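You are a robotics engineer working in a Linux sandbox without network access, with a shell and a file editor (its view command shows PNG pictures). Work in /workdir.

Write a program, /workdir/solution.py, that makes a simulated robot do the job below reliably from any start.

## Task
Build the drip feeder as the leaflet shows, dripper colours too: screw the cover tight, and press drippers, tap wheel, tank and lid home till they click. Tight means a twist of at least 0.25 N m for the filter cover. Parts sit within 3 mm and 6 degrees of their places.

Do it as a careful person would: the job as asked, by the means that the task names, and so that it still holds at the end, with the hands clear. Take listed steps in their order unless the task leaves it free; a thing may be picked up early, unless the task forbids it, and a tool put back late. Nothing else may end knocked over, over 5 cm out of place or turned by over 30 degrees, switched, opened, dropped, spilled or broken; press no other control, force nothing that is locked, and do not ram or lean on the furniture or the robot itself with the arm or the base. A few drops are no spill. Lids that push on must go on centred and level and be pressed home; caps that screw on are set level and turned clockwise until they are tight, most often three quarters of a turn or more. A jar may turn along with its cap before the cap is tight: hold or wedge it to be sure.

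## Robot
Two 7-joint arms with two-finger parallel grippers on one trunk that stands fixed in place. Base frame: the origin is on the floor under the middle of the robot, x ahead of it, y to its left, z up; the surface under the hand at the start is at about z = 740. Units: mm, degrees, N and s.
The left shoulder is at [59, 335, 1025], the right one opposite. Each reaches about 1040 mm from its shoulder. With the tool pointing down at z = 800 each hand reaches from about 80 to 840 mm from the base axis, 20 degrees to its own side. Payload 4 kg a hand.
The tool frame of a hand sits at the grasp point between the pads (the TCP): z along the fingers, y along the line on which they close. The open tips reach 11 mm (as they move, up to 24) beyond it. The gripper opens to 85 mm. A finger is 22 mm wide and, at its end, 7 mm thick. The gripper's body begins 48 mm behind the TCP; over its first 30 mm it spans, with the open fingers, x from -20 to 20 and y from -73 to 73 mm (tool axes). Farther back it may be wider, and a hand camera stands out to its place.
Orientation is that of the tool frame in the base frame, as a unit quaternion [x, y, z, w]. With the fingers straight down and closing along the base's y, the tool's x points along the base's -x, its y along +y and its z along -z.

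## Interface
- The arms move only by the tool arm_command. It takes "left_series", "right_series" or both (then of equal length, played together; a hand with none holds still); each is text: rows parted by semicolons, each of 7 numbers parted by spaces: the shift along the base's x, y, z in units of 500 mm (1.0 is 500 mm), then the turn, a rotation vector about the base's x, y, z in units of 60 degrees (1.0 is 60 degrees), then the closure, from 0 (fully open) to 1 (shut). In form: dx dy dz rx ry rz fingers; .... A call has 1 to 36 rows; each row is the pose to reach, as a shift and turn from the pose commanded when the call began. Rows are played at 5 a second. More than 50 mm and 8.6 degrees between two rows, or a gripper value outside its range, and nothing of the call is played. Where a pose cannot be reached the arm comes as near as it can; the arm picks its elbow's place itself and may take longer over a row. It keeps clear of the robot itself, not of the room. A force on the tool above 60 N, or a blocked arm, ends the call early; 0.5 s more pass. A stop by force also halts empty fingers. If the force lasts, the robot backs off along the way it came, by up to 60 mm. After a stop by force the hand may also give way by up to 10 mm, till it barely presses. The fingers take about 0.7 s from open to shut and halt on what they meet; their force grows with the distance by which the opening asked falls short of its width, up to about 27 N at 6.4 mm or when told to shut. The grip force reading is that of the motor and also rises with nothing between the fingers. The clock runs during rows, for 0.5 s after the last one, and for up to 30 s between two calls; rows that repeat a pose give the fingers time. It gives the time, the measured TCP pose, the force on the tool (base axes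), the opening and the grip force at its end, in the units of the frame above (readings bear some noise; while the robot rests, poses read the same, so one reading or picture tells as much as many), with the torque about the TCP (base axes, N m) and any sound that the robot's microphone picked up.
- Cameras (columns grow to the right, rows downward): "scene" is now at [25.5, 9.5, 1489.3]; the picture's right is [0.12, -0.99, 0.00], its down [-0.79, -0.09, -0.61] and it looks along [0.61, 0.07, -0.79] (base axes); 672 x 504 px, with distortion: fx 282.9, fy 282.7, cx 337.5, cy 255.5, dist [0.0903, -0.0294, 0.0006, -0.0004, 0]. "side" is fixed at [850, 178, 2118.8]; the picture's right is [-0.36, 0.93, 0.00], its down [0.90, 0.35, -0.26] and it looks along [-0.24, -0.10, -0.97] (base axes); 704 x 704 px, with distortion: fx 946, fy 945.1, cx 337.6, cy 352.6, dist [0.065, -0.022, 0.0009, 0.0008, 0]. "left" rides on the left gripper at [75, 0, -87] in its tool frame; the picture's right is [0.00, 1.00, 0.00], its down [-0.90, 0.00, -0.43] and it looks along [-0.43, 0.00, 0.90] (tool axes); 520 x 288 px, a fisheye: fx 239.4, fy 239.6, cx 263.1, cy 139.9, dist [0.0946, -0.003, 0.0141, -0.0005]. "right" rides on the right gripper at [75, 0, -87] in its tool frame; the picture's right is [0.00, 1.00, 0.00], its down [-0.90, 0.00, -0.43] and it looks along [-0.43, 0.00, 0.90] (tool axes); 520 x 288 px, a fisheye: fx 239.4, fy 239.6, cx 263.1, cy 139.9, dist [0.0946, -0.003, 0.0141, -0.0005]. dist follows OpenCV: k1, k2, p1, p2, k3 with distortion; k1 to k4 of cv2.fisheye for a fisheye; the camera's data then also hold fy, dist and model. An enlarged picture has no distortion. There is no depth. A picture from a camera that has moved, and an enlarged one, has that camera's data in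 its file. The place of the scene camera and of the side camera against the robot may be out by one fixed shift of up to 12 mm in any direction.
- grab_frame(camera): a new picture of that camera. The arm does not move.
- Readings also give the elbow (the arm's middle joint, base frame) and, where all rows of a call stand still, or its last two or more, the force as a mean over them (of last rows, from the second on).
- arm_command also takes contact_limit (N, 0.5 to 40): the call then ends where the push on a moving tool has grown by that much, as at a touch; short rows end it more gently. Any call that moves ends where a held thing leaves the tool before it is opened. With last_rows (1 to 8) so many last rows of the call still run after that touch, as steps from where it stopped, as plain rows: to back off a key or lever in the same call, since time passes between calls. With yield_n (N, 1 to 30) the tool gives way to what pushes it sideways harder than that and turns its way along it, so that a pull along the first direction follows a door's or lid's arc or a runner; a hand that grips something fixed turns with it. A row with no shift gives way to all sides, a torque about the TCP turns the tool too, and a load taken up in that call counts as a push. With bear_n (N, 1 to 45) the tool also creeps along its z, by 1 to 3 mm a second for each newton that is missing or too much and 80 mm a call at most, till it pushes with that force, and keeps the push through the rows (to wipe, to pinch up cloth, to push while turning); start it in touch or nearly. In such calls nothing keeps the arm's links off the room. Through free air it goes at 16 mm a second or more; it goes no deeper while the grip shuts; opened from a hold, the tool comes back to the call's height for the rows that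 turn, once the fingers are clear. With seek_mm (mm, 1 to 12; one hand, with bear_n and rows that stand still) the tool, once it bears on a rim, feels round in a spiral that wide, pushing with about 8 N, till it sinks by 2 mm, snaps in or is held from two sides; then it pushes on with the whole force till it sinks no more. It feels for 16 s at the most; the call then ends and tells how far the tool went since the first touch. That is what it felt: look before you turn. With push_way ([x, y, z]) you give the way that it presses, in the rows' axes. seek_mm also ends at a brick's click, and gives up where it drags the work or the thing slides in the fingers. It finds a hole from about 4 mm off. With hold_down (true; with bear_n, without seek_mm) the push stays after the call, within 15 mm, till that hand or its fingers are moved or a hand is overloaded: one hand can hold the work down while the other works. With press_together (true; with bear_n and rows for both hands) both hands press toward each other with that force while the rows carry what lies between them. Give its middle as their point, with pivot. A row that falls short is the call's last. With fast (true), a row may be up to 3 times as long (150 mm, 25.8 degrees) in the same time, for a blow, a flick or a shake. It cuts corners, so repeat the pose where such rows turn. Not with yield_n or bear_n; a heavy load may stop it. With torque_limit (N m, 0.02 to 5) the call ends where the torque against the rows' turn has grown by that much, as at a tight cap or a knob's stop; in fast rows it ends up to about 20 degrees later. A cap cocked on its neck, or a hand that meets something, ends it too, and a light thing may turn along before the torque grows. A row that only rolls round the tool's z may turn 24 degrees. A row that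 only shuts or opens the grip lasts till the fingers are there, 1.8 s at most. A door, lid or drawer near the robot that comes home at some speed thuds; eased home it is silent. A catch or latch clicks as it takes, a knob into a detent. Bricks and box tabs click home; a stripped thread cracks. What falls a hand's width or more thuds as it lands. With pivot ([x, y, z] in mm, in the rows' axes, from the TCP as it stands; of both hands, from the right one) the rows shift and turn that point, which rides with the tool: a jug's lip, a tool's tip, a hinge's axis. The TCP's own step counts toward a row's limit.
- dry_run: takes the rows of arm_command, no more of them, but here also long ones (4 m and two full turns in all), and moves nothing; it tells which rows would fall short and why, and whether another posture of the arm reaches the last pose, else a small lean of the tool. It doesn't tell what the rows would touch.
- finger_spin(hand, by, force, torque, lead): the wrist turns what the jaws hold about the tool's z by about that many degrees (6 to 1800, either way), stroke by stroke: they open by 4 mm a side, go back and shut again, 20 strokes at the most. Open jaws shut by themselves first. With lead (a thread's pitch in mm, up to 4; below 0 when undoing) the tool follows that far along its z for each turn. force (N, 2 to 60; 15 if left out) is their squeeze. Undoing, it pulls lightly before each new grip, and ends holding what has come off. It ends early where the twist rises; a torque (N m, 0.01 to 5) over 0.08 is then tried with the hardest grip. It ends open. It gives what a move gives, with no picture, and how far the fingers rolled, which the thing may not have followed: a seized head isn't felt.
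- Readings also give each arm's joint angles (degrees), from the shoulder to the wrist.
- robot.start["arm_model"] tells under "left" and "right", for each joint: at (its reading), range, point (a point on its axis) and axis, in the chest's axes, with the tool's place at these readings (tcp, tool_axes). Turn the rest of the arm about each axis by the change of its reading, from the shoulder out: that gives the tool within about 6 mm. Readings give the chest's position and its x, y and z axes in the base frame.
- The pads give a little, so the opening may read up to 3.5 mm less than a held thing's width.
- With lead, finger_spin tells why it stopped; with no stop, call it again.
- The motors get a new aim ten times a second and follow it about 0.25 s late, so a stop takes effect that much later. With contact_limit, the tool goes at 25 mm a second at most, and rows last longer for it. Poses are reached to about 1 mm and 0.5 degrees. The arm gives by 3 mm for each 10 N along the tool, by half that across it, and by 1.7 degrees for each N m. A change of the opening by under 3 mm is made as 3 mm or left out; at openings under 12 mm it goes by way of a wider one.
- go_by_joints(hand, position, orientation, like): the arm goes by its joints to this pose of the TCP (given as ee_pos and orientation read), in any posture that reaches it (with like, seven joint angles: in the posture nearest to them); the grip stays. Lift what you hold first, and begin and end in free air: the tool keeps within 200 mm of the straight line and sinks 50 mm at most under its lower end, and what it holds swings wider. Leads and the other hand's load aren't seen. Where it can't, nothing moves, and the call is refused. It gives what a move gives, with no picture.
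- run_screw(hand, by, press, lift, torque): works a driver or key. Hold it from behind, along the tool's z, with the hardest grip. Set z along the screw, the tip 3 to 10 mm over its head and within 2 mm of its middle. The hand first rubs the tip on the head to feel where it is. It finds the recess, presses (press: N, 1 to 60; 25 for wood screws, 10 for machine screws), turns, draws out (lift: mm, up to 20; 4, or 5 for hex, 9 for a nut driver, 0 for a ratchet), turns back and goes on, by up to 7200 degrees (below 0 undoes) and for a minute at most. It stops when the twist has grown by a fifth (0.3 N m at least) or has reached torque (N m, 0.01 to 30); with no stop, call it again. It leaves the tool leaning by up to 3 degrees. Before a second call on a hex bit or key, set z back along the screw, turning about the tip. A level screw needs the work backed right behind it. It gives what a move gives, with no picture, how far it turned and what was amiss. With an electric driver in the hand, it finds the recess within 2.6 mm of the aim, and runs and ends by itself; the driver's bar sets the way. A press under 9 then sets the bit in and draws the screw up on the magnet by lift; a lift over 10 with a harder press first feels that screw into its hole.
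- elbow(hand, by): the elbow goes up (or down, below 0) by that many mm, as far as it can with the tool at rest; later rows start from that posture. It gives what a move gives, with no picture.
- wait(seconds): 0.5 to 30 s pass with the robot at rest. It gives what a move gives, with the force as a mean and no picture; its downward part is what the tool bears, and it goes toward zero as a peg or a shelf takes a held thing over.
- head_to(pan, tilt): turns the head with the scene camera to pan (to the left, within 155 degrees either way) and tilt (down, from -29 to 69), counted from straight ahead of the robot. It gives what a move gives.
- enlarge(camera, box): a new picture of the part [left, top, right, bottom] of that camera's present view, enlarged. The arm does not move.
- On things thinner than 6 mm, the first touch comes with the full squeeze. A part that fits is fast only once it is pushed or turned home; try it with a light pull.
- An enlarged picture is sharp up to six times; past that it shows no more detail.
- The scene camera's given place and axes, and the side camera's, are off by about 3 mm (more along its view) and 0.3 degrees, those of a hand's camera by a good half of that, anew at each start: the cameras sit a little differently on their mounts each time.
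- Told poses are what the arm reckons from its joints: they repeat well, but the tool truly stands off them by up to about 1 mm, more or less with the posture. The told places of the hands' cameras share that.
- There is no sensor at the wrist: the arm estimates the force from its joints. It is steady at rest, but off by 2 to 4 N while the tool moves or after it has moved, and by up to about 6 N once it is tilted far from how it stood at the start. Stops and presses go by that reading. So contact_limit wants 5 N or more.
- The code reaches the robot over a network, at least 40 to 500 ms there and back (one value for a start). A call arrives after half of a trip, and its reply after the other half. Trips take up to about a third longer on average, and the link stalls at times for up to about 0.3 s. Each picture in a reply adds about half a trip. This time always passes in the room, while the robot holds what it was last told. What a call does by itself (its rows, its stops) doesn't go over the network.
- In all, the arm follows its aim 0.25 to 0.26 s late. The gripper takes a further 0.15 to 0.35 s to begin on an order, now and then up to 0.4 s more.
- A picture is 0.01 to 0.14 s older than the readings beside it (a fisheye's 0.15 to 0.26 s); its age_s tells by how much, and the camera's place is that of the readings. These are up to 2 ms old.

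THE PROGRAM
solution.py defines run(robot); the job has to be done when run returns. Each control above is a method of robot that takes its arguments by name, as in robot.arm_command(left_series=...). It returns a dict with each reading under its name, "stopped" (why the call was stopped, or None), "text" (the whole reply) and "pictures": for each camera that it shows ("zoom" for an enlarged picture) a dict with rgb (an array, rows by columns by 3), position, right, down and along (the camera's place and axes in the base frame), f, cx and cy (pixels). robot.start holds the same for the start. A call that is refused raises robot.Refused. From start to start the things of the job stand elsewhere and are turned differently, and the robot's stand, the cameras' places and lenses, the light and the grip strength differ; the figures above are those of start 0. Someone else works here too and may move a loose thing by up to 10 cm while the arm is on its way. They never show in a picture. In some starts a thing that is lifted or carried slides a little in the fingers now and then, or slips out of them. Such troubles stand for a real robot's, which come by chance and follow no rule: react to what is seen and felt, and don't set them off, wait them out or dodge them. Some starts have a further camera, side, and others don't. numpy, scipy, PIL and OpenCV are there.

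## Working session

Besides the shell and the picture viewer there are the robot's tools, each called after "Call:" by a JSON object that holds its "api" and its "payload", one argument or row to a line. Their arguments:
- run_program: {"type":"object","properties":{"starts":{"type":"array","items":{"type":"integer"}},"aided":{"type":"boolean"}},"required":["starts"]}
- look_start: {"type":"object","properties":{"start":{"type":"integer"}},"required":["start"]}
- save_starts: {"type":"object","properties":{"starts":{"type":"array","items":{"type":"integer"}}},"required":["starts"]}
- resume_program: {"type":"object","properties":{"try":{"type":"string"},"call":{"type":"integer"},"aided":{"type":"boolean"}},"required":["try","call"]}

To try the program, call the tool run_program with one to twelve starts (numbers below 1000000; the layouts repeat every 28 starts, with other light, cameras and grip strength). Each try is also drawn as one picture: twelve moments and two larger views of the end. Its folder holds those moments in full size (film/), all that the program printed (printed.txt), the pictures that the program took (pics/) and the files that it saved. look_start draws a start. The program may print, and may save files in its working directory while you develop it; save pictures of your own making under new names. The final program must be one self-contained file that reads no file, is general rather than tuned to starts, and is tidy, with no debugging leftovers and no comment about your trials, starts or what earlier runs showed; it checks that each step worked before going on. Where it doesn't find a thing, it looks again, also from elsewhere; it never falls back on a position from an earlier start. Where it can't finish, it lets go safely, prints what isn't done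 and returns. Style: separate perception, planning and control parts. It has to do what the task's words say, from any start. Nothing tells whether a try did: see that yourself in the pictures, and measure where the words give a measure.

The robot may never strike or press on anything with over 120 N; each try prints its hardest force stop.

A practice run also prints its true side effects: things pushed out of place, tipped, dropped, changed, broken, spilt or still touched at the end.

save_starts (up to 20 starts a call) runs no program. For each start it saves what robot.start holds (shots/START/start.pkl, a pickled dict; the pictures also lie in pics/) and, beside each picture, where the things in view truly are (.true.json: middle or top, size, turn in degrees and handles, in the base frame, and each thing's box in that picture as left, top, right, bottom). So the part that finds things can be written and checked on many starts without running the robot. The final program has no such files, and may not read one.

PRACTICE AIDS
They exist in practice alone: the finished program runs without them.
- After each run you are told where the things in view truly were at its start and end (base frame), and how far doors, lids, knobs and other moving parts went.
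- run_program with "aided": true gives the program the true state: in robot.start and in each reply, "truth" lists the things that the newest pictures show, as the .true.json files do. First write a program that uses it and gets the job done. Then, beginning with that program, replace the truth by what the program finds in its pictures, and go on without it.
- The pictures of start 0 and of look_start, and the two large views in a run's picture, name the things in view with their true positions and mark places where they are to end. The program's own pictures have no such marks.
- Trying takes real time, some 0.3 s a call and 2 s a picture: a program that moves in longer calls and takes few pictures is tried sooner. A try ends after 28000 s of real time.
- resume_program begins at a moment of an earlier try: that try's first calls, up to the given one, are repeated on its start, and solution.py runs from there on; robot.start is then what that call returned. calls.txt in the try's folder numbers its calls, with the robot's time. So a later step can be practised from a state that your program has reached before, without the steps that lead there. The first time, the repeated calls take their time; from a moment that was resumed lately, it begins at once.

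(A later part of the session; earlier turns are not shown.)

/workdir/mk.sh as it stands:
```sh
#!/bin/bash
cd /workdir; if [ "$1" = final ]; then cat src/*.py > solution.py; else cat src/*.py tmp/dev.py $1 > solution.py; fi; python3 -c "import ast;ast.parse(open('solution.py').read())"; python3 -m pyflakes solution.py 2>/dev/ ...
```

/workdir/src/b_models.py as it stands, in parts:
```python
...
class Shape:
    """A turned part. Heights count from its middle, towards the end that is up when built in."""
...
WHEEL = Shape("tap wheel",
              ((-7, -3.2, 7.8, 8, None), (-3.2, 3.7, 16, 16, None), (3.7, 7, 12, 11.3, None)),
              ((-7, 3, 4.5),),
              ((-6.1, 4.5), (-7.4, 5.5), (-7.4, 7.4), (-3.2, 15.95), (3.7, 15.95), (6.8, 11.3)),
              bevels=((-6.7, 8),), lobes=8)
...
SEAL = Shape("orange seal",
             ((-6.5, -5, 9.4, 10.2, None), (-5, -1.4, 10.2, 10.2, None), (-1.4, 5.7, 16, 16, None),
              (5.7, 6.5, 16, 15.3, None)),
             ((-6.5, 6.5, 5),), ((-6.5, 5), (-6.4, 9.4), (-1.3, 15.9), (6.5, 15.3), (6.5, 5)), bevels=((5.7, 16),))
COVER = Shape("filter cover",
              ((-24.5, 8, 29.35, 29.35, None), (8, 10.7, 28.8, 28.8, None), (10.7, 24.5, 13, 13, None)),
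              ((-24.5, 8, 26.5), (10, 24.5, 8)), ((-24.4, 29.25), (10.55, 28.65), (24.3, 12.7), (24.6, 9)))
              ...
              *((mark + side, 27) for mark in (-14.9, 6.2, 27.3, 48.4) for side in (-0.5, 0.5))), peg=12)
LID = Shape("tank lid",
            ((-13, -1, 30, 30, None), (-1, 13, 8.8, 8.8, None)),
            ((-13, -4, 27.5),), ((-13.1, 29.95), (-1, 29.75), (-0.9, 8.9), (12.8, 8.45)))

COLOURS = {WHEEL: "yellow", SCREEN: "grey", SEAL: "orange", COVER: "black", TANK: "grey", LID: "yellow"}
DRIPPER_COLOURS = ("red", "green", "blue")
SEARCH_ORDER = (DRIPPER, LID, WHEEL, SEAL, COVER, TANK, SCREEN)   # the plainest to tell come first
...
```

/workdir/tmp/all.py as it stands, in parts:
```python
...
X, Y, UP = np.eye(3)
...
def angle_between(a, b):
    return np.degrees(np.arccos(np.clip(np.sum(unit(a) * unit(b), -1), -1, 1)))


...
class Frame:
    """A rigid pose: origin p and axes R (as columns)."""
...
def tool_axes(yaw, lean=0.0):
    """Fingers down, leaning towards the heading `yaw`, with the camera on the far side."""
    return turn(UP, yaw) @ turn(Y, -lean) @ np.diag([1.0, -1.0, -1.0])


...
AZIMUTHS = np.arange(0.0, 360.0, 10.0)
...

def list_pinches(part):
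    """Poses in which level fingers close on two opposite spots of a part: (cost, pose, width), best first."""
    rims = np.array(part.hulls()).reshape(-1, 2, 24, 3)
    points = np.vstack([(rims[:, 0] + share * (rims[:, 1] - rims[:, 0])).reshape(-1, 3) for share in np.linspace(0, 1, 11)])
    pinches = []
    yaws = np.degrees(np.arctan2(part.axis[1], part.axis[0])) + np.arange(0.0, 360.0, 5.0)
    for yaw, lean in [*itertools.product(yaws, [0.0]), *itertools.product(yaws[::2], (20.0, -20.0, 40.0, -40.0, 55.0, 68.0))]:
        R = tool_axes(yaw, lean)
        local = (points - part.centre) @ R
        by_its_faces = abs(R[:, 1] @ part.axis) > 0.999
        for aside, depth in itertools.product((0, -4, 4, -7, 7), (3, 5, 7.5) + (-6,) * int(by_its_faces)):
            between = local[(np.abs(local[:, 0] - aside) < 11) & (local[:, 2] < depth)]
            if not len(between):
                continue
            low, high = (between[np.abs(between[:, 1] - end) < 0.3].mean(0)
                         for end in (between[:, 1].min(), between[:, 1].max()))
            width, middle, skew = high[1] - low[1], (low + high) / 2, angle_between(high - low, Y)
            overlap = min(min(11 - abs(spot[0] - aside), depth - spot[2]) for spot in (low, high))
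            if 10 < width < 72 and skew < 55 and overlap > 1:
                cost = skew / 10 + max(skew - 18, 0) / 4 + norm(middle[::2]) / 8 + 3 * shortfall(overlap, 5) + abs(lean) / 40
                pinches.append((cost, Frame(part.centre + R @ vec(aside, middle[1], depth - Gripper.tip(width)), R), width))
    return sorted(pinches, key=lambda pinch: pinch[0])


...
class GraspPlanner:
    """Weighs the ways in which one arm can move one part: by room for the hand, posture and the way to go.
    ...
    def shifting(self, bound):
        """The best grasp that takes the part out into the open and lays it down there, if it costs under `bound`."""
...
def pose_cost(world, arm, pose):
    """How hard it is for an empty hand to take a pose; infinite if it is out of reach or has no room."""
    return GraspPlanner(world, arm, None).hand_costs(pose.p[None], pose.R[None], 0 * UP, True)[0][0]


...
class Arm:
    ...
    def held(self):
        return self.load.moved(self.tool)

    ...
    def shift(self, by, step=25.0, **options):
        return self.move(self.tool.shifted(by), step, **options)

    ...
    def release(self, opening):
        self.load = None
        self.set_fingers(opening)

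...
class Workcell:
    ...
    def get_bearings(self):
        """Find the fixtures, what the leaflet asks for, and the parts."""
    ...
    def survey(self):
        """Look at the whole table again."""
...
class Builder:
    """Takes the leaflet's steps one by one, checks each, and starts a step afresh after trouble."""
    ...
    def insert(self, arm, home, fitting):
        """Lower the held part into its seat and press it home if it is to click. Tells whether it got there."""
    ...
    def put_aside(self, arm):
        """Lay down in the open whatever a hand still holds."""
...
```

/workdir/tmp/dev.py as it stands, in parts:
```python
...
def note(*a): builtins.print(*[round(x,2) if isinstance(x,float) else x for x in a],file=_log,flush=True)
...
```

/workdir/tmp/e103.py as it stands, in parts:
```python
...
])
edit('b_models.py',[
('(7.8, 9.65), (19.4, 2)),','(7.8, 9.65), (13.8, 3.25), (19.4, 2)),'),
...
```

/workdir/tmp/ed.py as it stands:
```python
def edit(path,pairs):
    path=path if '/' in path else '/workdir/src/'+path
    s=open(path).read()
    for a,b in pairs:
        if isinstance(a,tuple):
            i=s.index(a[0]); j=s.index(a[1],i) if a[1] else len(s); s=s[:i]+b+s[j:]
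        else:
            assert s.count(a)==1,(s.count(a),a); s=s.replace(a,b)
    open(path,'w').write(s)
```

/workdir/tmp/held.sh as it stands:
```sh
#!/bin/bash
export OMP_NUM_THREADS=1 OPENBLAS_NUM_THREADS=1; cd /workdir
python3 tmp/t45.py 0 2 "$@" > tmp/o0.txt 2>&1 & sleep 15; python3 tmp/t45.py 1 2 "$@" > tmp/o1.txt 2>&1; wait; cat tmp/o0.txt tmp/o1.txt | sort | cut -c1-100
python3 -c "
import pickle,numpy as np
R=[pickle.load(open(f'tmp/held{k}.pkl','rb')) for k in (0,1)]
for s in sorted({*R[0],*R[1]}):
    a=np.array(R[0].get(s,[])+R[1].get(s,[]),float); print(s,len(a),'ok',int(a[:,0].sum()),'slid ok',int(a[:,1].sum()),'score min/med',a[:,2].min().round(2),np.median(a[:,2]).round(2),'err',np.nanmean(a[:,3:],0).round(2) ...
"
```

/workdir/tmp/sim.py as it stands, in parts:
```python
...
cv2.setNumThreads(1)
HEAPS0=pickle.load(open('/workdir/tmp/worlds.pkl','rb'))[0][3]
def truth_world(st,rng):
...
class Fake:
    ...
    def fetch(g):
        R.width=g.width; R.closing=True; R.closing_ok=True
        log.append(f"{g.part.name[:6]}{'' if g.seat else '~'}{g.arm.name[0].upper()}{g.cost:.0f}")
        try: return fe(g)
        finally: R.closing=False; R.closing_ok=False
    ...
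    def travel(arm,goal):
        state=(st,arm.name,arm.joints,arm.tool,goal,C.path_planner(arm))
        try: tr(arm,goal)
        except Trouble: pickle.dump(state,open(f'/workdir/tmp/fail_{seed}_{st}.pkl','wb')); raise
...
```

```bash
cd /workdir && export OMP_NUM_THREADS=1 OPENBLAS_NUM_THREADS=1 && cat > tmp/e106.py <<'EOF'
import sys; sys.path.insert(0,'/workdir/tmp')
from ed import edit
edit('b_models.py',[
(('LID = Shape(','COLOURS = '),'''LID = Shape("tank lid",
            ((-13, -12, 29, 30, None), (-12, -2, 30, 30, None), (-2, -1, 30, 29, None), (-1, 12, 9, 9, None),
             (12, 13, 9, 8, None)),
            ((-13, -4, 27.5),), ((-12, 29.95), (-2, 30), (-0.9, 9.05), (13, 8)), bevels=((12, 9),))

'''),
])
EOF
python3 tmp/e106.py; tmp/held.sh lid; cat > tmp/flip.py <<'EOF'
# probe: drop the flat parts upside down first
def _flip(b,shape):
    w,cell=b.world,b.cell
    part=next(p for p in w.loose if p.shape is shape)
    lp=list_pinches
    def only(part): return [x for x in lp(part) if 12<angle_between(x[1].R[:,2],-UP)<45 and x[1].R[2,0]<0]
    globals()['list_pinches']=only
    try:
        gs=[g for g in (GraspPlanner(w,a,part).shifting(30) for a in cell.arms) if g]
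        if not gs: return note('FLIP no grasp',shape.name)
        g=b.fetch(min(gs,key=lambda g:g.cost))
    finally: globals()['list_pinches']=lp
    if g is None: return note('FLIP no fetch')
    arm=g.arm; place=GraspPlanner(w,arm,arm.held).open_place
    poses=[Frame(place+UP*h,tool_axes(yaw,lean)) for yaw in AZIMUTHS for lean,h in((100,115),(90,75))]
    for pose in sorted(poses,key=lambda p:pose_cost(w,arm,p)+(p.p[2]-place[2]<100)*1.)[:4]:
        try: cell.travel(arm,pose); break
        except NoWay: pass
    note('FLIP',shape.name,'tilt',angle_between(arm.held.axis,UP),'at',arm.held.centre)
    arm.release(85); arm.shift(100*UP); cell.survey()
    note('FLIPPED',[(t['name'],t['tilt'],t['centre']) for t in cell.link.readings['truth'] if t['name']==shape.name])
_build=Builder.build
def _b(self):
    self.cell.get_bearings(); self.ready=True
    for shape in (WHEEL,SEAL,COVER,LID):
        try: _flip(self,shape)
        except (Trouble,StopIteration) as e:
            note('FLIP trouble',repr(e))
            for arm in self.cell.arms: self.put_aside(arm)
            self.cell.survey()
    _build(self)
Builder.build=_b
EOF
./mk.sh tmp/flip.py; cat tmp/sim.py | head -80
```

```text
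tank lid 14 ok 14 slid ok 14 score min/med 0.55 0.62 err [1.51 0.31]
# offline kinematic sim: python3 tmp/sim.py seed start...
from lib import *
from multiprocessing import Pool
import traceback
cv2.setNumThreads(1)
HEAPS0=pickle.load(open('/workdir/tmp/worlds.pkl','rb'))[0][3]
def truth_world(st,rng):
    T=truth0(st); g=lambda n:[t for t in T if t['name']==n]
    fr=lambda t,z,dx=0: Frame(vec(t['centre'][0]+dx,t['centre'][1],z),turn(UP,t['yaw']+90.))
    w=World(table_of(vec(*g('plywood board')[0]['centre'])),Board(fr(g('plywood board')[0],750)),Feeder(fr(g('feeder base')[0],750)),Leaflet(fr(g('drip feeder leaflet')[0],740,-96) if g('drip feeder leaflet') else fr(g('plywood board')[0],740,174)))
    d=w.board.centre[:2]-(590,60)
    w.heaps=[Heap(h.origin+d,h.cell,h.outline_distance) for h in HEAPS0]
    for t in T:
        n=t['name']; sh=DRIPPER if 'dripper' in n else SH.get(n)
        if sh is None: continue
        opts=[Part(sh,COLOURS.get(sh) or n.split()[0],vec(*t['centre']),turn(UP,t['yaw']+90.*k)@turn(Y,float(t['tilt']))@UP) for k in rng.permutation(4)]
        def pen(p):
            pts=np.vstack(p.hulls()) if p.axis[2]<.97 else p.footing()
            return round(max(0,-1-min(s.distance(pts).min() for s in w.floors()+solids_of(w.loose))))
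        w.loose.append(min(opts,key=pen))
    cols=['red','green','blue','red','blue','green']
    w.seats=[Part(s,COLOURS.get(s) or cols[i],w.feeder.frame.to_world(pl),UP) for s,f in FITTINGS.items() for i,pl in enumerate(f.places)]
    return w
LIVE=False
class Live(list):
    def append(s,m): sys.stdout.write(f"{time.process_time():.0f} {m}\n"); sys.stdout.flush(); list.append(s,m)
class Fake:
    class Refused(Exception): pass
    def __init__(s,st):
        s.start=pickle.load(open(f'/workdir/shots/{st}/start.pkl','rb')); s.r={k:v for k,v in s.start.items() if k.startswith(('left','right'))}
        s.short=0; s.rows=0
    def go(s,k,real):
        for h in('left','right'):
            if h+'_series' not in k: continue
            arm=s.arms[h]; rows=np.array([r.split() for r in k[h+'_series'].split(';')],float); t=arm.tool; q=arm.joints; ok=True
            assert len(rows)<=36
            prev=t
            for r in rows:
                f=Frame(t.p+r[:3]*500,turns(r[3:6]*60)@t.R)
                assert norm(f.p-prev.p)<=50 and turn_between(f.R,prev.R)<=8.6,(norm(f.p-prev.p),turn_between(f.R,prev.R)); prev=f
                n=arm.model.follow(q,f)
                if n is None: ok=False
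                else: q,last=n,f
            if real:
                s.rows+=len(rows)
                if not ok: s.short+=1; s.log.append(f'SHORT in {[f.name for f in traceback.extract_stack()][-6:-4]} {q.round().astype(int)} {norm(f.p-arm.model.pose(q).p):.0f}')
                f=arm.model.pose(q); o=85.2*(1-rows[-1,6])
                s.r.update({h+'_ee_pos':f.p,h+'_orientation':Rotation.from_matrix(f.R).as_quat(),h+'_joint angles':q,h+'_opening':max(o,s.width if o<s.width-1 and (arm.load or s.closing) else 0)})
            return dict(s.r,stopped=None,text='' if ok else 'fall short')
    def arm_command(s,**k): return s.go(k,True)
    def wait(s,**k): return dict(text='')
    def dry_run(s,**k): return s.go(k,False)
def sim(a):
    seed,st=a; rng=np.random.default_rng(seed*100+st); t0=time.process_time()
    R=Fake(st); log=R.log=Live() if LIVE else []; R.width=0; R.closing=False
    B=Builder(R); C=B.cell; R.arms={a.name:a for a in C.arms}; W=truth_world(st,rng)
    def gb(): C.world=W; C.make_room()
    C.get_bearings=gb; C.survey=C.make_room; C.sweep=lambda:None
    def la(arm,part):
        C.world.forget(part); p=replace(part)
        if part.centre[2]<775 and W.floor_under(part.centre[None],0)[0]==740 and not R.closing_ok:
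            up=not part.shape.long and part.axis[2]>.42
            p=replace(p,axis=UP.copy() if up else unit(p.axis*(1-UP)) if p.axis[2]>-.8 else p.axis); p.centre=p.centre-UP*(np.vstack(p.hulls())[:,2].min()-740)
        C.world.loose.append(p); return p
    C.look_again=la; C.look_at_load=lambda arm,strict=1:None; C.look_at_seat=lambda arm,seat:seat.centre; C.track_feeder=lambda *a:None
    def insp(arm,seat,rise): C.travel(arm,plan_inspection(W,arm,seat.at(seat.shape.half+rise))); return replace(seat,centre=seat.at(rise)),True
    C.inspect=insp
    def ins(arm,home,f): arm.move(home.shifted(f.thread*UP),2.5); return True
    B.insert=ins
    Arm.spin=lambda s,d,t,p:(1090*(d==1700),True)
    fe=B.fetch
    def fetch(g):
        R.width=g.width; R.closing=True; R.closing_ok=True
        log.append(f"{g.part.name[:6]}{'' if g.seat else '~'}{g.arm.name[0].upper()}{g.cost:.0f}")
        try: return fe(g)
        finally: R.closing=False; R.closing_ok=False
    B.fetch=fetch
    if not hasattr(PathPlanner,'_wp'): PathPlanner._wp=PathPlanner.waypoints
    def wp(s,*a): log.append('(via)'); return PathPlanner._wp(s,*a)
    PathPlanner.waypoints=wp
```

Call:
{"api": "run_program", "payload": {
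  "starts": [0,4,7,8,12,13],
  "aided": true
}}

```text
start 0: the program ran to its end; ended at 2212 s after 938 calls; force stops 0; side effects: none; picture: runs/019_start0/film.png
truly, at the start (base frame, mm): filter screen middle [505.0, 245.0, 776.0], turned -90.0 degrees; orange seal middle [663.0, 154.0, 756.0], turned -94.0 degrees; filter cover middle [551.0, 433.0, 764.0], turned -61.0 degrees; feed tank middle [756.0, 373.0, 767.0], turned 77.0 degrees; tank lid middle [671.0, 247.0, 763.0], turned 83.0 degrees; tap wheel middle [706.0, -240.0, 757.0], turned -21.0 degrees; red dripper middle [599.0, -170.0, 760.0], turned 17.0 degrees; green dripper middle [519.0, -332.0, 750.0], turned 75.0 degrees; blue dripper middle [536.0, -204.0, 760.0], turned -28.0 degrees; red dripper middle [581.0, -297.0, 750.0], turned -133.0 degrees; blue dripper middle [521.0, -300.0, 750.0], turned -66.0 degrees; green dripper middle [445.0, -302.0, 750.0], turned -76.0 degrees; feeder base middle [557.0, 60.0, 780.0], turned -90.0 degrees; plywood board middle [590.0, 60.0, 755.0], turned -90.0 degrees; straining cloth middle [570.0, -451.0, 760.0], its own corners [[536.0, -395.0, 741.0], [521.0, -495.0, 741.0], [592.0, -530.0, 741.0], [628.0, -355.0, 741.0]], 29% lying open; drip feeder leaflet middle [861.0, 35.0, 873.0], turned -92.0 degrees
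truly, at the end (base frame, mm): filter screen middle [595.0, 105.0, 792.0], turned -118.0 degrees; orange seal middle [596.0, 105.0, 819.0], turned 3.0 degrees; filter cover middle [594.0, 105.0, 820.0], turned -101.0 degrees; feed tank middle [594.0, 105.0, 890.0], turned 55.0 degrees; tank lid middle [594.0, 105.0, 954.0], turned -7.0 degrees; tap wheel middle [594.0, 0.0, 797.0], turned 170.0 degrees; red dripper middle [520.0, 160.0, 794.0], turned 25.0 degrees; green dripper middle [520.0, 120.0, 794.0], turned 179.0 degrees; blue dripper middle [520.0, 0.0, 794.0], turned -100.0 degrees; red dripper middle [520.0, 40.0, 794.0], turned 179.0 degrees; blue dripper middle [520.0, 80.0, 794.0], turned -165.0 degrees; green dripper middle [519.0, -40.0, 794.0], turned 51.0 degrees; straining cloth middle [570.0, -451.0, 760.0], its own corners [[536.0, -395.0, 741.0], [521.0, -495.0, 741.0], [592.0, -530.0, 741.0], [628.0, -355.0, 741.0]], 29% lying open
The drip feeder is built.

start 4: the program ran to its end; ended at 1566 s after 635 calls; force stops 0; side effects: none; picture: runs/019_start4/film.png
truly, at the start (base frame, mm): filter screen middle [532.0, 273.0, 776.0], turned 18.0 degrees; orange seal middle [611.0, 174.0, 756.0], turned -10.0 degrees; filter cover middle [506.0, 361.0, 772.0], turned 123.0 degrees; feed tank middle [710.0, 239.0, 777.0], turned -70.0 degrees; tank lid middle [698.0, 117.0, 763.0], turned 159.0 degrees; tap wheel middle [672.0, -309.0, 757.0], turned 26.0 degrees; red dripper middle [501.0, -356.0, 750.0], turned 64.0 degrees; green dripper middle [505.0, -180.0, 773.0], turned -90.0 degrees; blue dripper middle [590.0, -350.0, 750.0], turned 30.0 degrees; red dripper middle [438.0, -115.0, 750.0], turned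 110.0 degrees; blue dripper middle [531.0, -238.0, 760.0], turned 150.0 degrees; green dripper middle [536.0, -289.0, 760.0], turned -14.0 degrees; straining cloth middle [570.0, -501.0, 760.0], its own corners [[536.0, -445.0, 741.0], [521.0, -545.0, 741.0], [592.0, -580.0, 741.0], [628.0, -405.0, 741.0]], 29% lying open; feeder base middle [557.0, 10.0, 780.0], turned -90.0 degrees; plywood board middle [590.0, 10.0, 755.0], turned -90.0 degrees; drip feeder leaflet middle [860.0, 10.0, 873.0], turned -90.0 degrees
truly, at the end (base frame, mm): filter screen middle [588.0, 59.0, 792.0], turned -33.0 degrees; orange seal middle [587.0, 60.0, 819.0], turned -35.0 degrees; filter cover middle [588.0, 59.0, 820.0], turned 26.0 degrees; feed tank middle [588.0, 59.0, 890.0], turned 106.0 degrees; tank lid middle [588.0, 59.0, 954.0], turned 156.0 degrees; tap wheel middle [592.0, -46.0, 797.0], turned 125.0 degrees; red dripper middle [512.0, 112.0, 794.0], turned 143.0 degrees; green dripper middle [514.0, 72.0, 794.0], turned -100.0 degrees; blue dripper middle [515.0, 32.0, 794.0], turned -108.0 degrees; red dripper middle [517.0, -8.0, 795.0], turned -74.0 degrees; blue dripper middle [518.0, -48.0, 794.0], turned -104.0 degrees; green dripper middle [519.0, -88.0, 794.0], turned -42.0 degrees; straining cloth middle [570.0, -501.0, 760.0], its own corners [[536.0, -445.0, 741.0], [521.0, -545.0, 741.0], [592.0, -580.0, 741.0], [628.0, -405.0, 741.0]], 29% lying open
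The drip feeder is built.

start 7: the program ran to its end; ended at 1661 s after 666 calls; force stops 0; side effects: none; picture: runs/019_start7/film.png
truly, at the start (base frame, mm): filter screen middle [555.0, 95.0, 776.0], turned -90.0 degrees; orange seal middle [761.0, -115.0, 756.0], turned 65.0 degrees; filter cover middle [554.0, 278.0, 770.0], turned 131.0 degrees; feed tank middle [751.0, 85.0, 777.0], turned -78.0 degrees; tank lid middle [763.0, 31.0, 763.0], turned -72.0 degrees; tap wheel middle [776.0, -318.0, 754.0], turned -97.0 degrees; red dripper middle [491.0, -139.0, 750.0], turned 77.0 degrees; green dripper middle [584.0, -475.0, 750.0], turned 165.0 degrees; blue dripper middle [639.0, -478.0, 750.0], turned 30.0 degrees; red dripper middle [457.0, -175.0, 750.0], turned 6.0 degrees; blue dripper middle [586.0, -308.0, 760.0], turned -26.0 degrees; green dripper middle [509.0, -466.0, 750.0], turned 176.0 degrees; feeder base middle [607.0, -90.0, 780.0], turned -90.0 degrees; plywood board middle [640.0, -90.0, 755.0], turned -90.0 degrees
truly, at the end (base frame, mm): filter screen middle [643.0, -44.0, 792.0], turned -90.0 degrees; orange seal middle [642.0, -45.0, 819.0], turned 60.0 degrees; filter cover middle [643.0, -45.0, 820.0], turned 75.0 degrees; feed tank middle [643.0, -45.0, 890.0], turned -43.0 degrees; tank lid middle [643.0, -45.0, 954.0], turned -116.0 degrees; tap wheel middle [642.0, -150.0, 797.0], turned -49.0 degrees; red dripper middle [569.0, -110.0, 794.0], turned 145.0 degrees; green dripper middle [568.0, -190.0, 794.0], turned -130.0 degrees; blue dripper middle [569.0, -70.0, 794.0], turned 149.0 degrees; red dripper middle [569.0, 10.0, 794.0], turned -3.0 degrees; blue dripper middle [568.0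, -150.0, 794.0], turned -95.0 degrees; green dripper middle [569.0, -30.0, 794.0], turned -160.0 degrees; straining cloth middle [620.0, -601.0, 760.0], its own corners [[586.0, -545.0, 741.0], [571.0, -645.0, 741.0], [642.0, -680.0, 741.0], [678.0, -505.0, 741.0]], 29% lying open
The drip feeder is built.

start 8: the program ran to its end; ended at 1352 s after 536 calls; force stops 0; side effects: none; picture: runs/019_start8/film.png
truly, at the start (base frame, mm): filter screen middle [501.0, 369.0, 766.0], turned -170.0 degrees; orange seal middle [610.0, 226.0, 756.0], turned -179.0 degrees; filter cover middle [492.0, 298.0, 774.0], turned 171.0 degrees; feed tank middle [678.0, 171.0, 777.0], turned -101.0 degrees; tank lid middle [685.0, 118.0, 763.0], turned 66.0 degrees; tap wheel middle [666.0, -278.0, 757.0], turned -134.0 degrees; red dripper middle [540.0, -248.0, 760.0], turned -3.0 degrees; green dripper middle [481.0, -357.0, 750.0], turned 114.0 degrees; blue dripper middle [538.0, -170.0, 760.0], turned 25.0 degrees; red dripper middle [537.0, -376.0, 750.0], turned 11.0 degrees; blue dripper middle [538.0, -290.0, 760.0], turned -34.0 degrees; green dripper middle [576.0, -401.0, 750.0], turned 83.0 degrees; feeder base middle [557.0, 10.0, 780.0], turned -90.0 degrees; plywood board middle [590.0, 10.0, 755.0], turned -90.0 degrees; straining cloth middle [570.0, -501.0, 760.0], its own corners [[536.0, -445.0, 741.0], [521.0, -545.0, 741.0], [592.0, -580.0, 741.0], [628.0, -405.0, 741.0]], 29% lying open; drip feeder leaflet middle [863.0, -17.0, 873.0], turned -89.0 degrees
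truly, at the end (base frame, mm): filter screen middle [592.0, 56.0, 792.0], turned 141.0 degrees; orange seal middle [593.0, 56.0, 819.0], turned -64.0 degrees; filter cover middle [592.0, 55.0, 820.0], turned 146.0 degrees; feed tank middle [592.0, 55.0, 890.0], turned 157.0 degrees; tank lid middle [592.0, 55.0, 954.0], turned -160.0 degrees; tap wheel middle [592.0, -50.0, 797.0], turned -39.0 degrees; red dripper middle [518.0, -10.0, 794.0], turned -115.0 degrees; green dripper middle [518.0, 70.0, 794.0], turned -160.0 degrees; blue dripper middle [518.0, -50.0, 794.0], turned 55.0 degrees; red dripper middle [518.0, 110.0, 794.0], turned 141.0 degrees; blue dripper middle [518.0, 30.0, 794.0], turned 157.0 degrees; green dripper middle [518.0, -90.0, 794.0], turned -14.0 degrees; straining cloth middle [570.0, -501.0, 760.0], its own corners [[536.0, -445.0, 741.0], [521.0, -545.0, 741.0], [592.0, -580.0, 741.0], [628.0, -405.0, 741.0]], 29% lying open
The drip feeder is built.

start 12: the program ran to its end; ended at 1755 s after 884 calls; force stops 0; side effects: none; picture: runs/019_start12/film.png
truly, at the start (base frame, mm): filter screen middle [521.0, 41.0, 766.0], turned 84.0 degrees; orange seal middle [781.0, 50.0, 756.0], turned 139.0 degrees; filter cover middle [631.0, 378.0, 774.0], turned -177.0 degrees; feed tank middle [895.0, 309.0, 767.0], turned -84.0 degrees; tank lid middle [698.0, 252.0, 763.0], turned 67.0 degrees; tap wheel middle [726.0, -234.0, 757.0], turned -127.0 degrees; red dripper middle [515.0, -34.0, 750.0], turned 46.0 degrees; green dripper middle [539.0, -309.0, 750.0], turned 102.0 degrees; blue dripper middle [665.0, -130.0, 773.0], turned -90.0 degrees; red dripper middle [624.0, -103.0, 760.0],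 turned 13.0 degrees; blue dripper middle [639.0, -149.0, 760.0], turned -28.0 degrees; green dripper middle [663.0, -295.0, 751.0], turned -151.0 degrees; straining cloth middle [670.0, -451.0, 760.0], its own corners [[636.0, -395.0, 741.0], [621.0, -495.0, 741.0], [692.0, -530.0, 741.0], [728.0, -355.0, 741.0]], 29% lying open; feeder base middle [657.0, 60.0, 780.0], turned -90.0 degrees; plywood board middle [690.0, 60.0, 755.0], turned -90.0 degrees
truly, at the end (base frame, mm): filter screen middle [421.0, -42.0, 788.0], turned 178.0 degrees; orange seal middle [369.0, 282.0, 755.0], turned 126.0 degrees; filter cover middle [158.0, 85.0, 75.0], turned -3.0 degrees; feed tank middle [895.0, 309.0, 767.0], turned -84.0 degrees; tank lid middle [507.0, 326.0, 753.0], turned -114.0 degrees; tap wheel middle [514.0, -92.0, 795.0], turned 4.0 degrees; red dripper middle [338.0, -80.0, 785.0], turned 133.0 degrees; green dripper middle [373.0, -99.0, 786.0], turned -142.0 degrees; blue dripper middle [408.0, -118.0, 787.0], turned -29.0 degrees; red dripper middle [443.0, -137.0, 788.0], turned -14.0 degrees; blue dripper middle [479.0, -156.0, 789.0], turned 46.0 degrees; green dripper middle [514.0, -176.0, 790.0], turned -50.0 degrees; straining cloth middle [670.0, -451.0, 760.0], its own corners [[636.0, -395.0, 741.0], [621.0, -495.0, 741.0], [692.0, -530.0, 741.0], [728.0, -355.0, 741.0]], 29% lying open
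Not done: filter cover, feed tank, tank lid.

start 13: the program ran to its end; ended at 2065 s after 1009 calls; force stops 4, the hardest at 69 N; side effects: none; picture: runs/019_start13/film.png
truly, at the start (base frame, mm): filter screen middle [505.0, 195.0, 776.0], turned -90.0 degrees; orange seal middle [676.0, 78.0, 756.0], turned 156.0 degrees; filter cover middle [498.0, 282.0, 774.0], turned 172.0 degrees; feed tank middle [651.0, 348.0, 777.0], turned -112.0 degrees; tank lid middle [697.0, 210.0, 763.0], turned 55.0 degrees; tap wheel middle [620.0, -255.0, 757.0], turned 52.0 degrees; red dripper middle [536.0, -321.0, 760.0], turned 82.0 degrees; green dripper middle [536.0, -238.0, 760.0], turned 10.0 degrees; blue dripper middle [539.0, -284.0, 760.0], turned -8.0 degrees; red dripper middle [513.0, -363.0, 750.0], turned -16.0 degrees; blue dripper middle [415.0, -130.0, 750.0], turned -101.0 degrees; green dripper middle [580.0, -359.0, 750.0], turned -141.0 degrees; feeder base middle [557.0, 10.0, 780.0], turned -90.0 degrees; plywood board middle [590.0, 10.0, 755.0], turned -90.0 degrees; straining cloth middle [570.0, -501.0, 760.0], its own corners [[536.0, -445.0, 741.0], [521.0, -545.0, 741.0], [592.0, -580.0, 741.0], [628.0, -405.0, 741.0]], 29% lying open; drip feeder leaflet middle [863.0, 3.0, 873.0], turned -90.0 degrees
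truly, at the end (base frame, mm): filter screen middle [479.0, 93.0, 793.0], turned -64.0 degrees; orange seal middle [457.0, 81.0, 825.0], turned -54.0 degrees; filter cover middle [269.0, 65.0, 764.0], turned -77.0 degrees; feed tank middle [652.0, 346.0, 777.0], turned -95.0 degrees; tank lid middle [385.0, -21.0, 753.0], turned 123.0 degrees; tap wheel middle [528.0, 0.0, 803.0], turned 102.0 degrees; red dripper middle [444.0, 1.0, 791.0], turned -48.0 degrees; green dripper middle [482.0, -70.0, 795.0], turned -17.0 degrees; blue dripper middle [463.0, -35.0, 793.0], turned -7.0 degrees; red dripper middle [388.0, 106.0, 786.0], turned -141.0 degrees; blue dripper middle [426.0, 36.0, 790.0], turned -42.0 degrees; green dripper middle [407.0, 71.0, 788.0], turned -165.0 degrees; straining cloth middle [570.0, -501.0, 760.0], its own corners [[536.0, -445.0, 741.0], [521.0, -545.0, 741.0], [592.0, -580.0, 741.0], [628.0, -405.0, 741.0]], 29% lying open
While clearing the hands: the right arm was stopped in row 3 (right hand): the force on the tool passed its limit at 69 N (the readings are from after the stop); the commanded pose is now the measured one.
Not done: filter cover, feed tank, tank lid.
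```

```bash
cd /workdir && for s in 0 4 7 8 12 13; do echo "--- $s"; grep -E "FLIPPED|FLIP t|FLIP no|Setback" runs/019_start$s/log.txt | cut -c1-130 | uniq -c | head -24; done
```

```text
--- 0
      1 FLIP tap wheel tilt 120.39 at [411.7 -27.4 870.7]
      1 FLIPPED [('tap wheel', 0, [399.0, -94.0, 747.0])]
      1 FLIPPED [('orange seal', 92, [480.0, -119.0, 766.0])]
      1 FLIPPED [('filter cover', 180, [473.0, 516.0, 764.0])]
      1 FLIP tank lid tilt 119.53 at [541.9 453.5 863.7]
      1 FLIPPED [('tank lid', 180, [584.0, 441.0, 753.0])]
      1 PRINT Setback: the filter cover does not come to rest over its place.
      1 PRINT Setback: the filter cover is not where it was.
      1 PRINT Setback: the filter cover does not come to rest over its place.
      1 PRINT Setback: the left arm was stopped in row 12 (left hand): the held thing left the tool; the commanded pose is now the measure
      1 PRINT Setback: the filter cover does not come to rest over its place.
      1 PRINT Setback: the filter cover is not to be made out in the fingers.
      1 PRINT Setback: the fingers missed the tank lid.
      1 PRINT Setback: the tank lid is not where it was.
--- 4
      1 FLIP tap wheel tilt 120.07 at [ 465.6 -410.4  870.1]
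      1 FLIPPED [('tap wheel', 0, [351.0, -517.0, 747.0])]
      1 FLIPPED [('orange seal', 0, [339.0, 102.0, 746.0])]
      1 FLIPPED [('filter cover', 180, [491.0, 421.0, 764.0])]
      1 FLIP trouble Trouble('the left arm was stopped in row 18 (left hand): the held thing left the tool; the commanded pose is now the 
      1 PRINT Setback: the filter cover does not come to rest over its place.
      1 PRINT Setback: the filter cover is not where it was.
      1 PRINT Setback: the tank lid is not where it was.
--- 7
      1 FLIP tap wheel tilt 169.72 at [ 450.6 -237.3  873.2]
      1 FLIPPED [('tap wheel', 180, [441.0, -238.0, 747.0])]
      1 FLIP trouble Trouble('the fingers missed the orange seal')
      1 FLIP trouble Trouble('the left arm was stopped in row 5 (left hand): the held thing left the tool; the commanded pose is now the m
      1 FLIP tank lid tilt 140.0 at [438.7 -64.8 869.2]
      1 FLIPPED [('tank lid', 180, [443.0, -66.0, 753.0])]
      3 PRINT Setback: the fingers missed the tank lid.
      1 PRINT Setback: the left arm was stopped in row 21 (left hand): the held thing left the tool; the commanded pose is now the measure
--- 8
      1 FLIP tap wheel tilt 120.21 at [ 467.7 -410.7  869.7]
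      1 FLIPPED [('tap wheel', 0, [378.0, -480.0, 747.0])]
      1 FLIPPED [('orange seal', 180, [497.0, 429.0, 746.0])]
      1 FLIP trouble Trouble('the filter cover is not where it was')
      1 FLIP tank lid tilt 120.31 at [373.7 -11.8 864.2]
      1 FLIPPED [('tank lid', 147, [376.0, 85.0, 755.0])]
--- 12
      1 FLIP tap wheel tilt 120.17 at [ 506.3 -197.2  870. ]
      1 FLIPPED [('tap wheel', 0, [406.0, -318.0, 747.0])]
      1 FLIPPED [('orange seal', 180, [376.0, 317.0, 746.0])]
      1 FLIPPED [('filter cover', 137, [452.0, 439.0, 766.0])]
      1 FLIP tank lid tilt 119.78 at [492.8 213.6 864.3]
      1 FLIPPED [('tank lid', 180, [507.0, 326.0, 753.0])]
      1 PRINT Setback: the fingers met something on their way to the blue dripper.
      1 PRINT Setback: the right arm was stopped in row 15 (right hand): the held thing left the tool; the commanded pose is now the measu
      1 PRINT Setback: the filter cover does not go home.
      1 PRINT Setback: the filter cover is not where it was.
      1 PRINT Setback: the filter cover does not come to rest over its place.
      1 PRINT Setback: the filter cover is not to be made out in the fingers.
      1 PRINT Setback: the filter cover is not where it was.
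      1 PRINT Setback: the right arm was stopped in row 3 (right hand): the held thing left the tool; the commanded pose is now the measur
      1 PRINT Setback: the right arm was stopped in row 17 (right hand): the held thing left the tool; the commanded pose is now the measu
      1 PRINT Setback: the left arm was stopped in row 9 (left hand): the held thing left the tool; the commanded pose is now the measured
      1 PRINT Setback: the fingers met something on their way to the filter cover.
      2 PRINT Setback: the filter cover is not where it was.
      2 PRINT Setback: the fingers met something on their way to the filter cover.
      1 PRINT Setback: the filter cover is not where it was.
--- 13
      1 FLIP tap wheel tilt 119.98 at [ 466.4 -380.4  870.7]
      1 FLIPPED [('tap wheel', 180, [366.0, -479.0, 747.0])]
      1 FLIP trouble Trouble('the fingers missed the orange seal')
      1 FLIPPED [('filter cover', 137, [330.0, -15.0, 766.0])]
      1 FLIP tank lid tilt 139.8 at [390.2  55.8 869.7]
      1 FLIPPED [('tank lid', 0, [405.0, -13.0, 753.0])]
      1 PRINT Setback: the right arm was stopped in row 3 (right hand): the held thing left the tool; the commanded pose is now the measur
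      1 PRINT Setback: the filter cover does not come to rest over its place.
      1 PRINT Setback: the right arm was stopped in row 2 (right hand): the arm was blocked; the commanded pose is now the measured one.
      1 PRINT Setback: the right arm was stopped in row 4 (right hand): the arm was blocked; the commanded pose is now the measured one.
      2 PRINT Setback: the filter cover does not come to rest over its place.
      1 PRINT Setback: the right arm was stopped in row 14 (right hand): the arm was blocked (hand on something outside); the commanded po
      6 PRINT Setback: the filter cover does not come to rest over its place.
      1 PRINT Setback: the right arm was stopped in row 11 (right hand): the force on the tool passed its limit at 65 N (the readings are 
      1 PRINT Setback: the right arm was stopped in row 9 (right hand): the force on the tool passed its limit at 63 N (the readings are f
      1 PRINT Setback: the right arm was stopped in row 14 (right hand): the force on the tool passed its limit at 60 N (the readings are 
```

```bash
cd /workdir && grep -E "^==|again|held|Setback|seated|inserted" runs/019_start12/log.txt | sed -n '/filter screen/,$p' | cut -c1-175 | head -70
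```

```text
== filter screen fit left c3.4 at [520.6  40.4 766. ] ax [ 0.  0. -1.] mid [-0.  -0.  43.7] open 46.0 z [ 0.  0. -1.] gz [ 0.  0. -1.] 26.0s
 d65 again filter screen moved [ 0.2 -1.2  0.2] ax [-0.0, 0.0, 1.0] s 0.72 err [-0.2 -1.9  0.1] tilt 0/0
 d66 held slid [0.1 0.7 0.4] swung [-0.4  0.2  0. ] s 0.62 err [ 0.4 -2.2 -0.8] tilt 0/0
 d69 held slid [-0.4  0.2  0.7] swung [-0.2 -0.1  0. ] s 0.64 err [ 1.1 -1.6 -0.9] tilt 0/0
 inserted True [-0.4 -0.6 -1. ]
 d74 seated filter screen [-0.2 -0.8  0.4] lean 0.93 err [-0.6 -2.1 -0.9] tilt 0/1
== orange seal fit right c4.1 at [371.4 315.2 750.7] ax [ 0.3 -0.  -0.9] mid [-7.9 -0.  23.9] open 48.0 z [ 0.1  0.3 -0.9] gz [ 0.1  0.3 -0.9] 2.2s
 d76 again orange seal moved [ 3.1  1.6 -4.2] ax [0.0, 0.0, -1.0] s 0.68 err [-1.5 -0.3  0.5] tilt 180/180
== orange seal SHIFT right c9.3 at [374.5 316.7 746.5] ax [-0.8  0.   0.6] mid [-7.  -0.  18.5] open 48.0 z [-0.5  0.6 -0.6] gz [ 0.3 -0.5 -0.8] 106.0s
 d77 again orange seal moved [ 0.9  0.2 -1.7] ax [-0.0, 0.0, 1.0] s 0.62 err [-0.6 -0.  -1.2] tilt 180/0
  #391 t838 r 19 p [435.7  86.6 814.3] F [-1.7 -0.9 -0.3] Tz -0.04 o 26.0 g 0.1 STOP stopped in row 15 (right hand): the held thing left the tool; the commanded pose is now th
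PRINT Setback: the right arm was stopped in row 15 (right hand): the held thing left the tool; the commanded pose is now the measured one.
== orange seal fit left c3.7 at [421.3 145.6 751.2] ax [ 0.3 -0.  -0.9] mid [-7.9  0.  23.9] open 48.0 z [ 0.2  0.2 -1. ] gz [ 0.2 -0.3 -0.9] 2.6s
 d79 again orange seal moved [ 0.7 -0.3 -4.2] ax [-0.0, -0.0, 1.0] s 0.8 err [-0.9 -0.7  1.1] tilt 0/0
== orange seal fit left c3.2 at [422.1 145.3 747.1] ax [-0.  0. -1.] mid [ 0.  -0.  24.1] open 48.0 z [ 0.  0. -1.] gz [ 0.  0. -1.] 2.8s
 d80 again orange seal moved [-0.1 -0.2  0.3] ax [-0.0, -0.0, 1.0] s 0.72 err [-1.  -0.9  1.4] tilt 0/0
 d81 held slid [-0.3 -0.3 -0.2] swung [-0.1 -0.2  0. ] s 0.7 err [-1.7 -0.9  1.3] tilt 1/0
 d85 held slid [ 0.2 -0.   0.1] swung [-0. -0.  0.] s 0.66 err [-1.7 -1.1  0.4] tilt 0/0
 inserted True [ 0.4 -0.   1.7]
 d91 seated orange seal [ 0.4 -0.7  1. ] lean 0.39 err [-1.5 -1.5  1. ] tilt 0/0
== filter cover fit right c1.2 at [443.1 434.3 777.8] ax [ 0.3  0.  -0.9] mid [0.3 0.  9.3] open 74.7 z [ 0.2  0.6 -0.8] gz [ 0.1  0.3 -0.9] 1.2s
 d93 again filter cover moved [-0.6  0.2  0.1] ax [-0.49, -0.56, 0.66] s 0.4 err [-9.6 -4.5 11.9] tilt 137/48
 d94 held slid [-0.7  0.3 -4.4] swung [ 0.5 -0.3  0.2] s 0.6 err [ 0.2 -0.8  7.6] tilt 179/1
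 d97 held slid [ 0.6 -0.1  0.2] swung [0.6 2.3 0.2] s 0.55 err [ 0.5 -0.3 -9.2] tilt 180/2
 d100 held slid [-0.4 -0.6  1. ] swung [0.3 0.  0.1] s 0.5 err [ -1.   -1.6 -10.9] tilt 178/1
 d103 held slid [ 0.7  0.2 -0.9] swung [ 0.9 -0.2  0.3] s 0.49 err [-0.4 -0.8 -9.8] tilt 178/1
 inserted False [ 0.5  0.9 21.4]
 d106 held slid [-0.1 -0.4  0.4] swung [-0.2  0.1 -0.1] s 0.52 err [-0.5 -0.5 -9.9] tilt 177/0
 d109 held slid [-0.5 -0.  -0.1] swung [0.5 0.7 0.2] s 0.54 err [-0.2 -0.8 -9.9] tilt 177/1
 inserted False [ 0.7 -0.3 21.3]
 d112 held slid [-0.6 -0.   0.9] swung [-0.6  0.4 -0.2] s 0.56 err [ -1.1  -1.3 -11.5] tilt 177/1
 d115 held slid [ 0.9 -0.2 -1.1] swung [0.5 0.8 0.2] s 0.5 err [ -0.7  -1.2 -10. ] tilt 177/1
 inserted False [ 0.5 -0.5 21.6]
PRINT Setback: the filter cover does not go home.
 d118 held slid [-1.1 -0.2  1.1] swung [-0.7 -0.7 -0.2] s 0.55 err [ -0.7  -2.1 -11. ] tilt 175/1
 d119 again filter cover moved [ 21.  -10.4  -3.5] ax [-0.0, -0.0, 1.0] s 0.36 err [ 1.5 -0.3 -1.3] tilt 137/0
== filter cover fit left c3.5 at [453.9 -86.1 767.8] ax [ 1.   0.  -0.1] mid [-2.5 -0.  15.2] open 74.7 z [ 0.8 -0.  -0.6] gz [-0.  -1.  -0.1] 0.2s
 d121 again filter cover NONE err [-1.1 -1.1  1.8] tilt 137/135
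PRINT Setback: the filter cover is not where it was.
== filter cover fit left c1.8 at [459.1 -80.6 769.4] ax [-0.4 -0.  -0.9] mid [-0.4  0.   9.3] open 74.7 z [-0.5 -0.7 -0.4] gz [ 0.1  0.4 -0.9] 1.0s
 d124 again filter cover moved [ 3.7 -8.   8.3] ax [0.58, -0.37, 0.73] s 0.39 err [ 7.8 -3.6 11.7] tilt 137/43
== filter cover fit right c0.9 at [462.8 -88.6 777.7] ax [ 0.3 -0.  -0.9] mid [ 0.3 -0.   9.3] open 74.7 z [-0.3  0.6 -0.7] gz [ 0.2  0.3 -0.9] 1.3s
 d125 again filter cover moved [0.7 0.4 0.1] ax [0.54, -0.48, 0.7] s 0.45 err [ 8.6 -3.3 11.8] tilt 137/46
 d126 held slid [-0.6 -0.   0.4] swung [0.5 0.3 0.2] s 0.53 err [3.  4.1 3.9] tilt 170/0
 d129 held slid [-3.2  0.  -1.9] swung [-0.8  3.1 -0.3] s 0.43 err [  3.6   4.7 -11.8] tilt 180/3
 d132 held slid [-1.7 -0.1 -4.2] swung [-0.  -5.3  0. ] s 0.53 err [ 1.2  2.2 -9.1] tilt 178/5
 d135 held slid [-0.5 -0.1 -0.4] swung [0.8 0.6 0.3] s 0.51 err [ 1.3  2.6 -9.8] tilt 178/0
PRINT Setback: the filter cover does not come to rest over its place.
 d138 held slid [-0.2  0.1 -0.1] swung [-0.7 -1.8 -0.3] s 0.5 err [ 1.5  2.4 -9.5] tilt 178/2
 d139 again filter cover moved [ 0.6 -2.3  5.5] ax [0.16, 0.17, 0.97] s 0.49 err [-1.3  0.2  7.3] tilt 180/13
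== filter cover fit left c0.7 at [435.7 -76.8 771.3] ax [-0. -0. -1.] mid [ 0.  -0.   9.2] open 74.7 z [-0.2 -0.2 -1. ] gz [ 0.  0. -1.] 1.0s
 d141 again filter cover moved [ 4.4 -3.5 -1.2] ax [-0.07, 0.21, 0.98] s 0.44 err [ 3.  -3.3  6.1] tilt 180/13
 d142 held slid [ 1.7  0.8 -2.6] swung [-1.1  0.3 -0.2] s 0.34 err [-0.5  3.1  9.2] tilt 176/1
 d145 held slid [ 3.6 -0.5 -9. ] swung [1.1 1.4 0.2] s 0.45 err [-1.  -0.1 10. ] tilt 180/2
 d148 held NONE err [ 0.   1.1 -3. ] tilt 179/1
PRINT Setback: the filter cover is not to be made out in the fingers.
 d149 held slid [ 0.4  0.  -9.2] swung [-1.3  2.2 -0.2] s 0.35 err [0.5 2.1 6.1] tilt 179/2
 d150 again filter cover NONE err [0.4 4.2 7.3] tilt 137/18
PRINT Setback: the filter cover is not where it was.
== filter cover fit right c1.2 at [470.  165.5 777.7] ax [ 0.3 -0.  -0.9] mid [0.3 0.  9.3] open 74.7 z [ 0.5 -0.1 -0.9] gz [ 0.3  0.1 -0.9] 1.1s
 d153 again filter cover moved [ 3.8 -1.6 -0.3] ax [-0.69, 0.57, 0.45] s 0.5 err [-5.2  3.9 11.4] tilt 137/63
 d154 held slid [-1.2  0.2 -1.9] swung [ -0.7 -10.1  -0.6] s 0.54 err [  2.5 -10.6   4. ] tilt 142/10
 d157 held slid [ 5.9 -0.3  0.2] swung [0.1 1.9 0.1] s 0.53 err [ 1.  -6.   6.7] tilt 144/2
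 d160 held slid [ 4.8 -0.  -3.8] swung [0.5 1.  0.7] s 0.64 err [ 1.2 -6.8  4.9] tilt 141/2
  #682 t1262 r 3 p [684.7 101.5 833.2] F [-2.2 -1.   1.7] Tz 0.01 o 29.1 g 35.1 STOP stopped in row 3 (right hand): the held thing left the tool; the commanded pose is now the
PRINT Setback: the right arm was stopped in row 3 (right hand): the held thing left the tool; the commanded pose is now the measured one.
 d163 held NONE err [-52.7 -95.3  59.8] tilt 144/1
  #686 t1268 r 21 p [479.8 -48.3 798.9] F [ 0.4 -0.3  0.6] Tz 0.16 o 0.0 g 28.3 STOP stopped in row 17 (right hand): the held thing left the tool; the commanded pose is now th
PRINT Setback: the right arm was stopped in row 17 (right hand): the held thing left the tool; the commanded pose is now the measured one.
== filter cover SHIFT left c1.1 at [714.8 205.7 787.9] ax [ 0.7 -0.  -0.7] mid [ 0.   0.  11.8] open 74.2 z [ 0.  0. -1.] gz [-0.6 -0.4 -0.7] 5.2s
```

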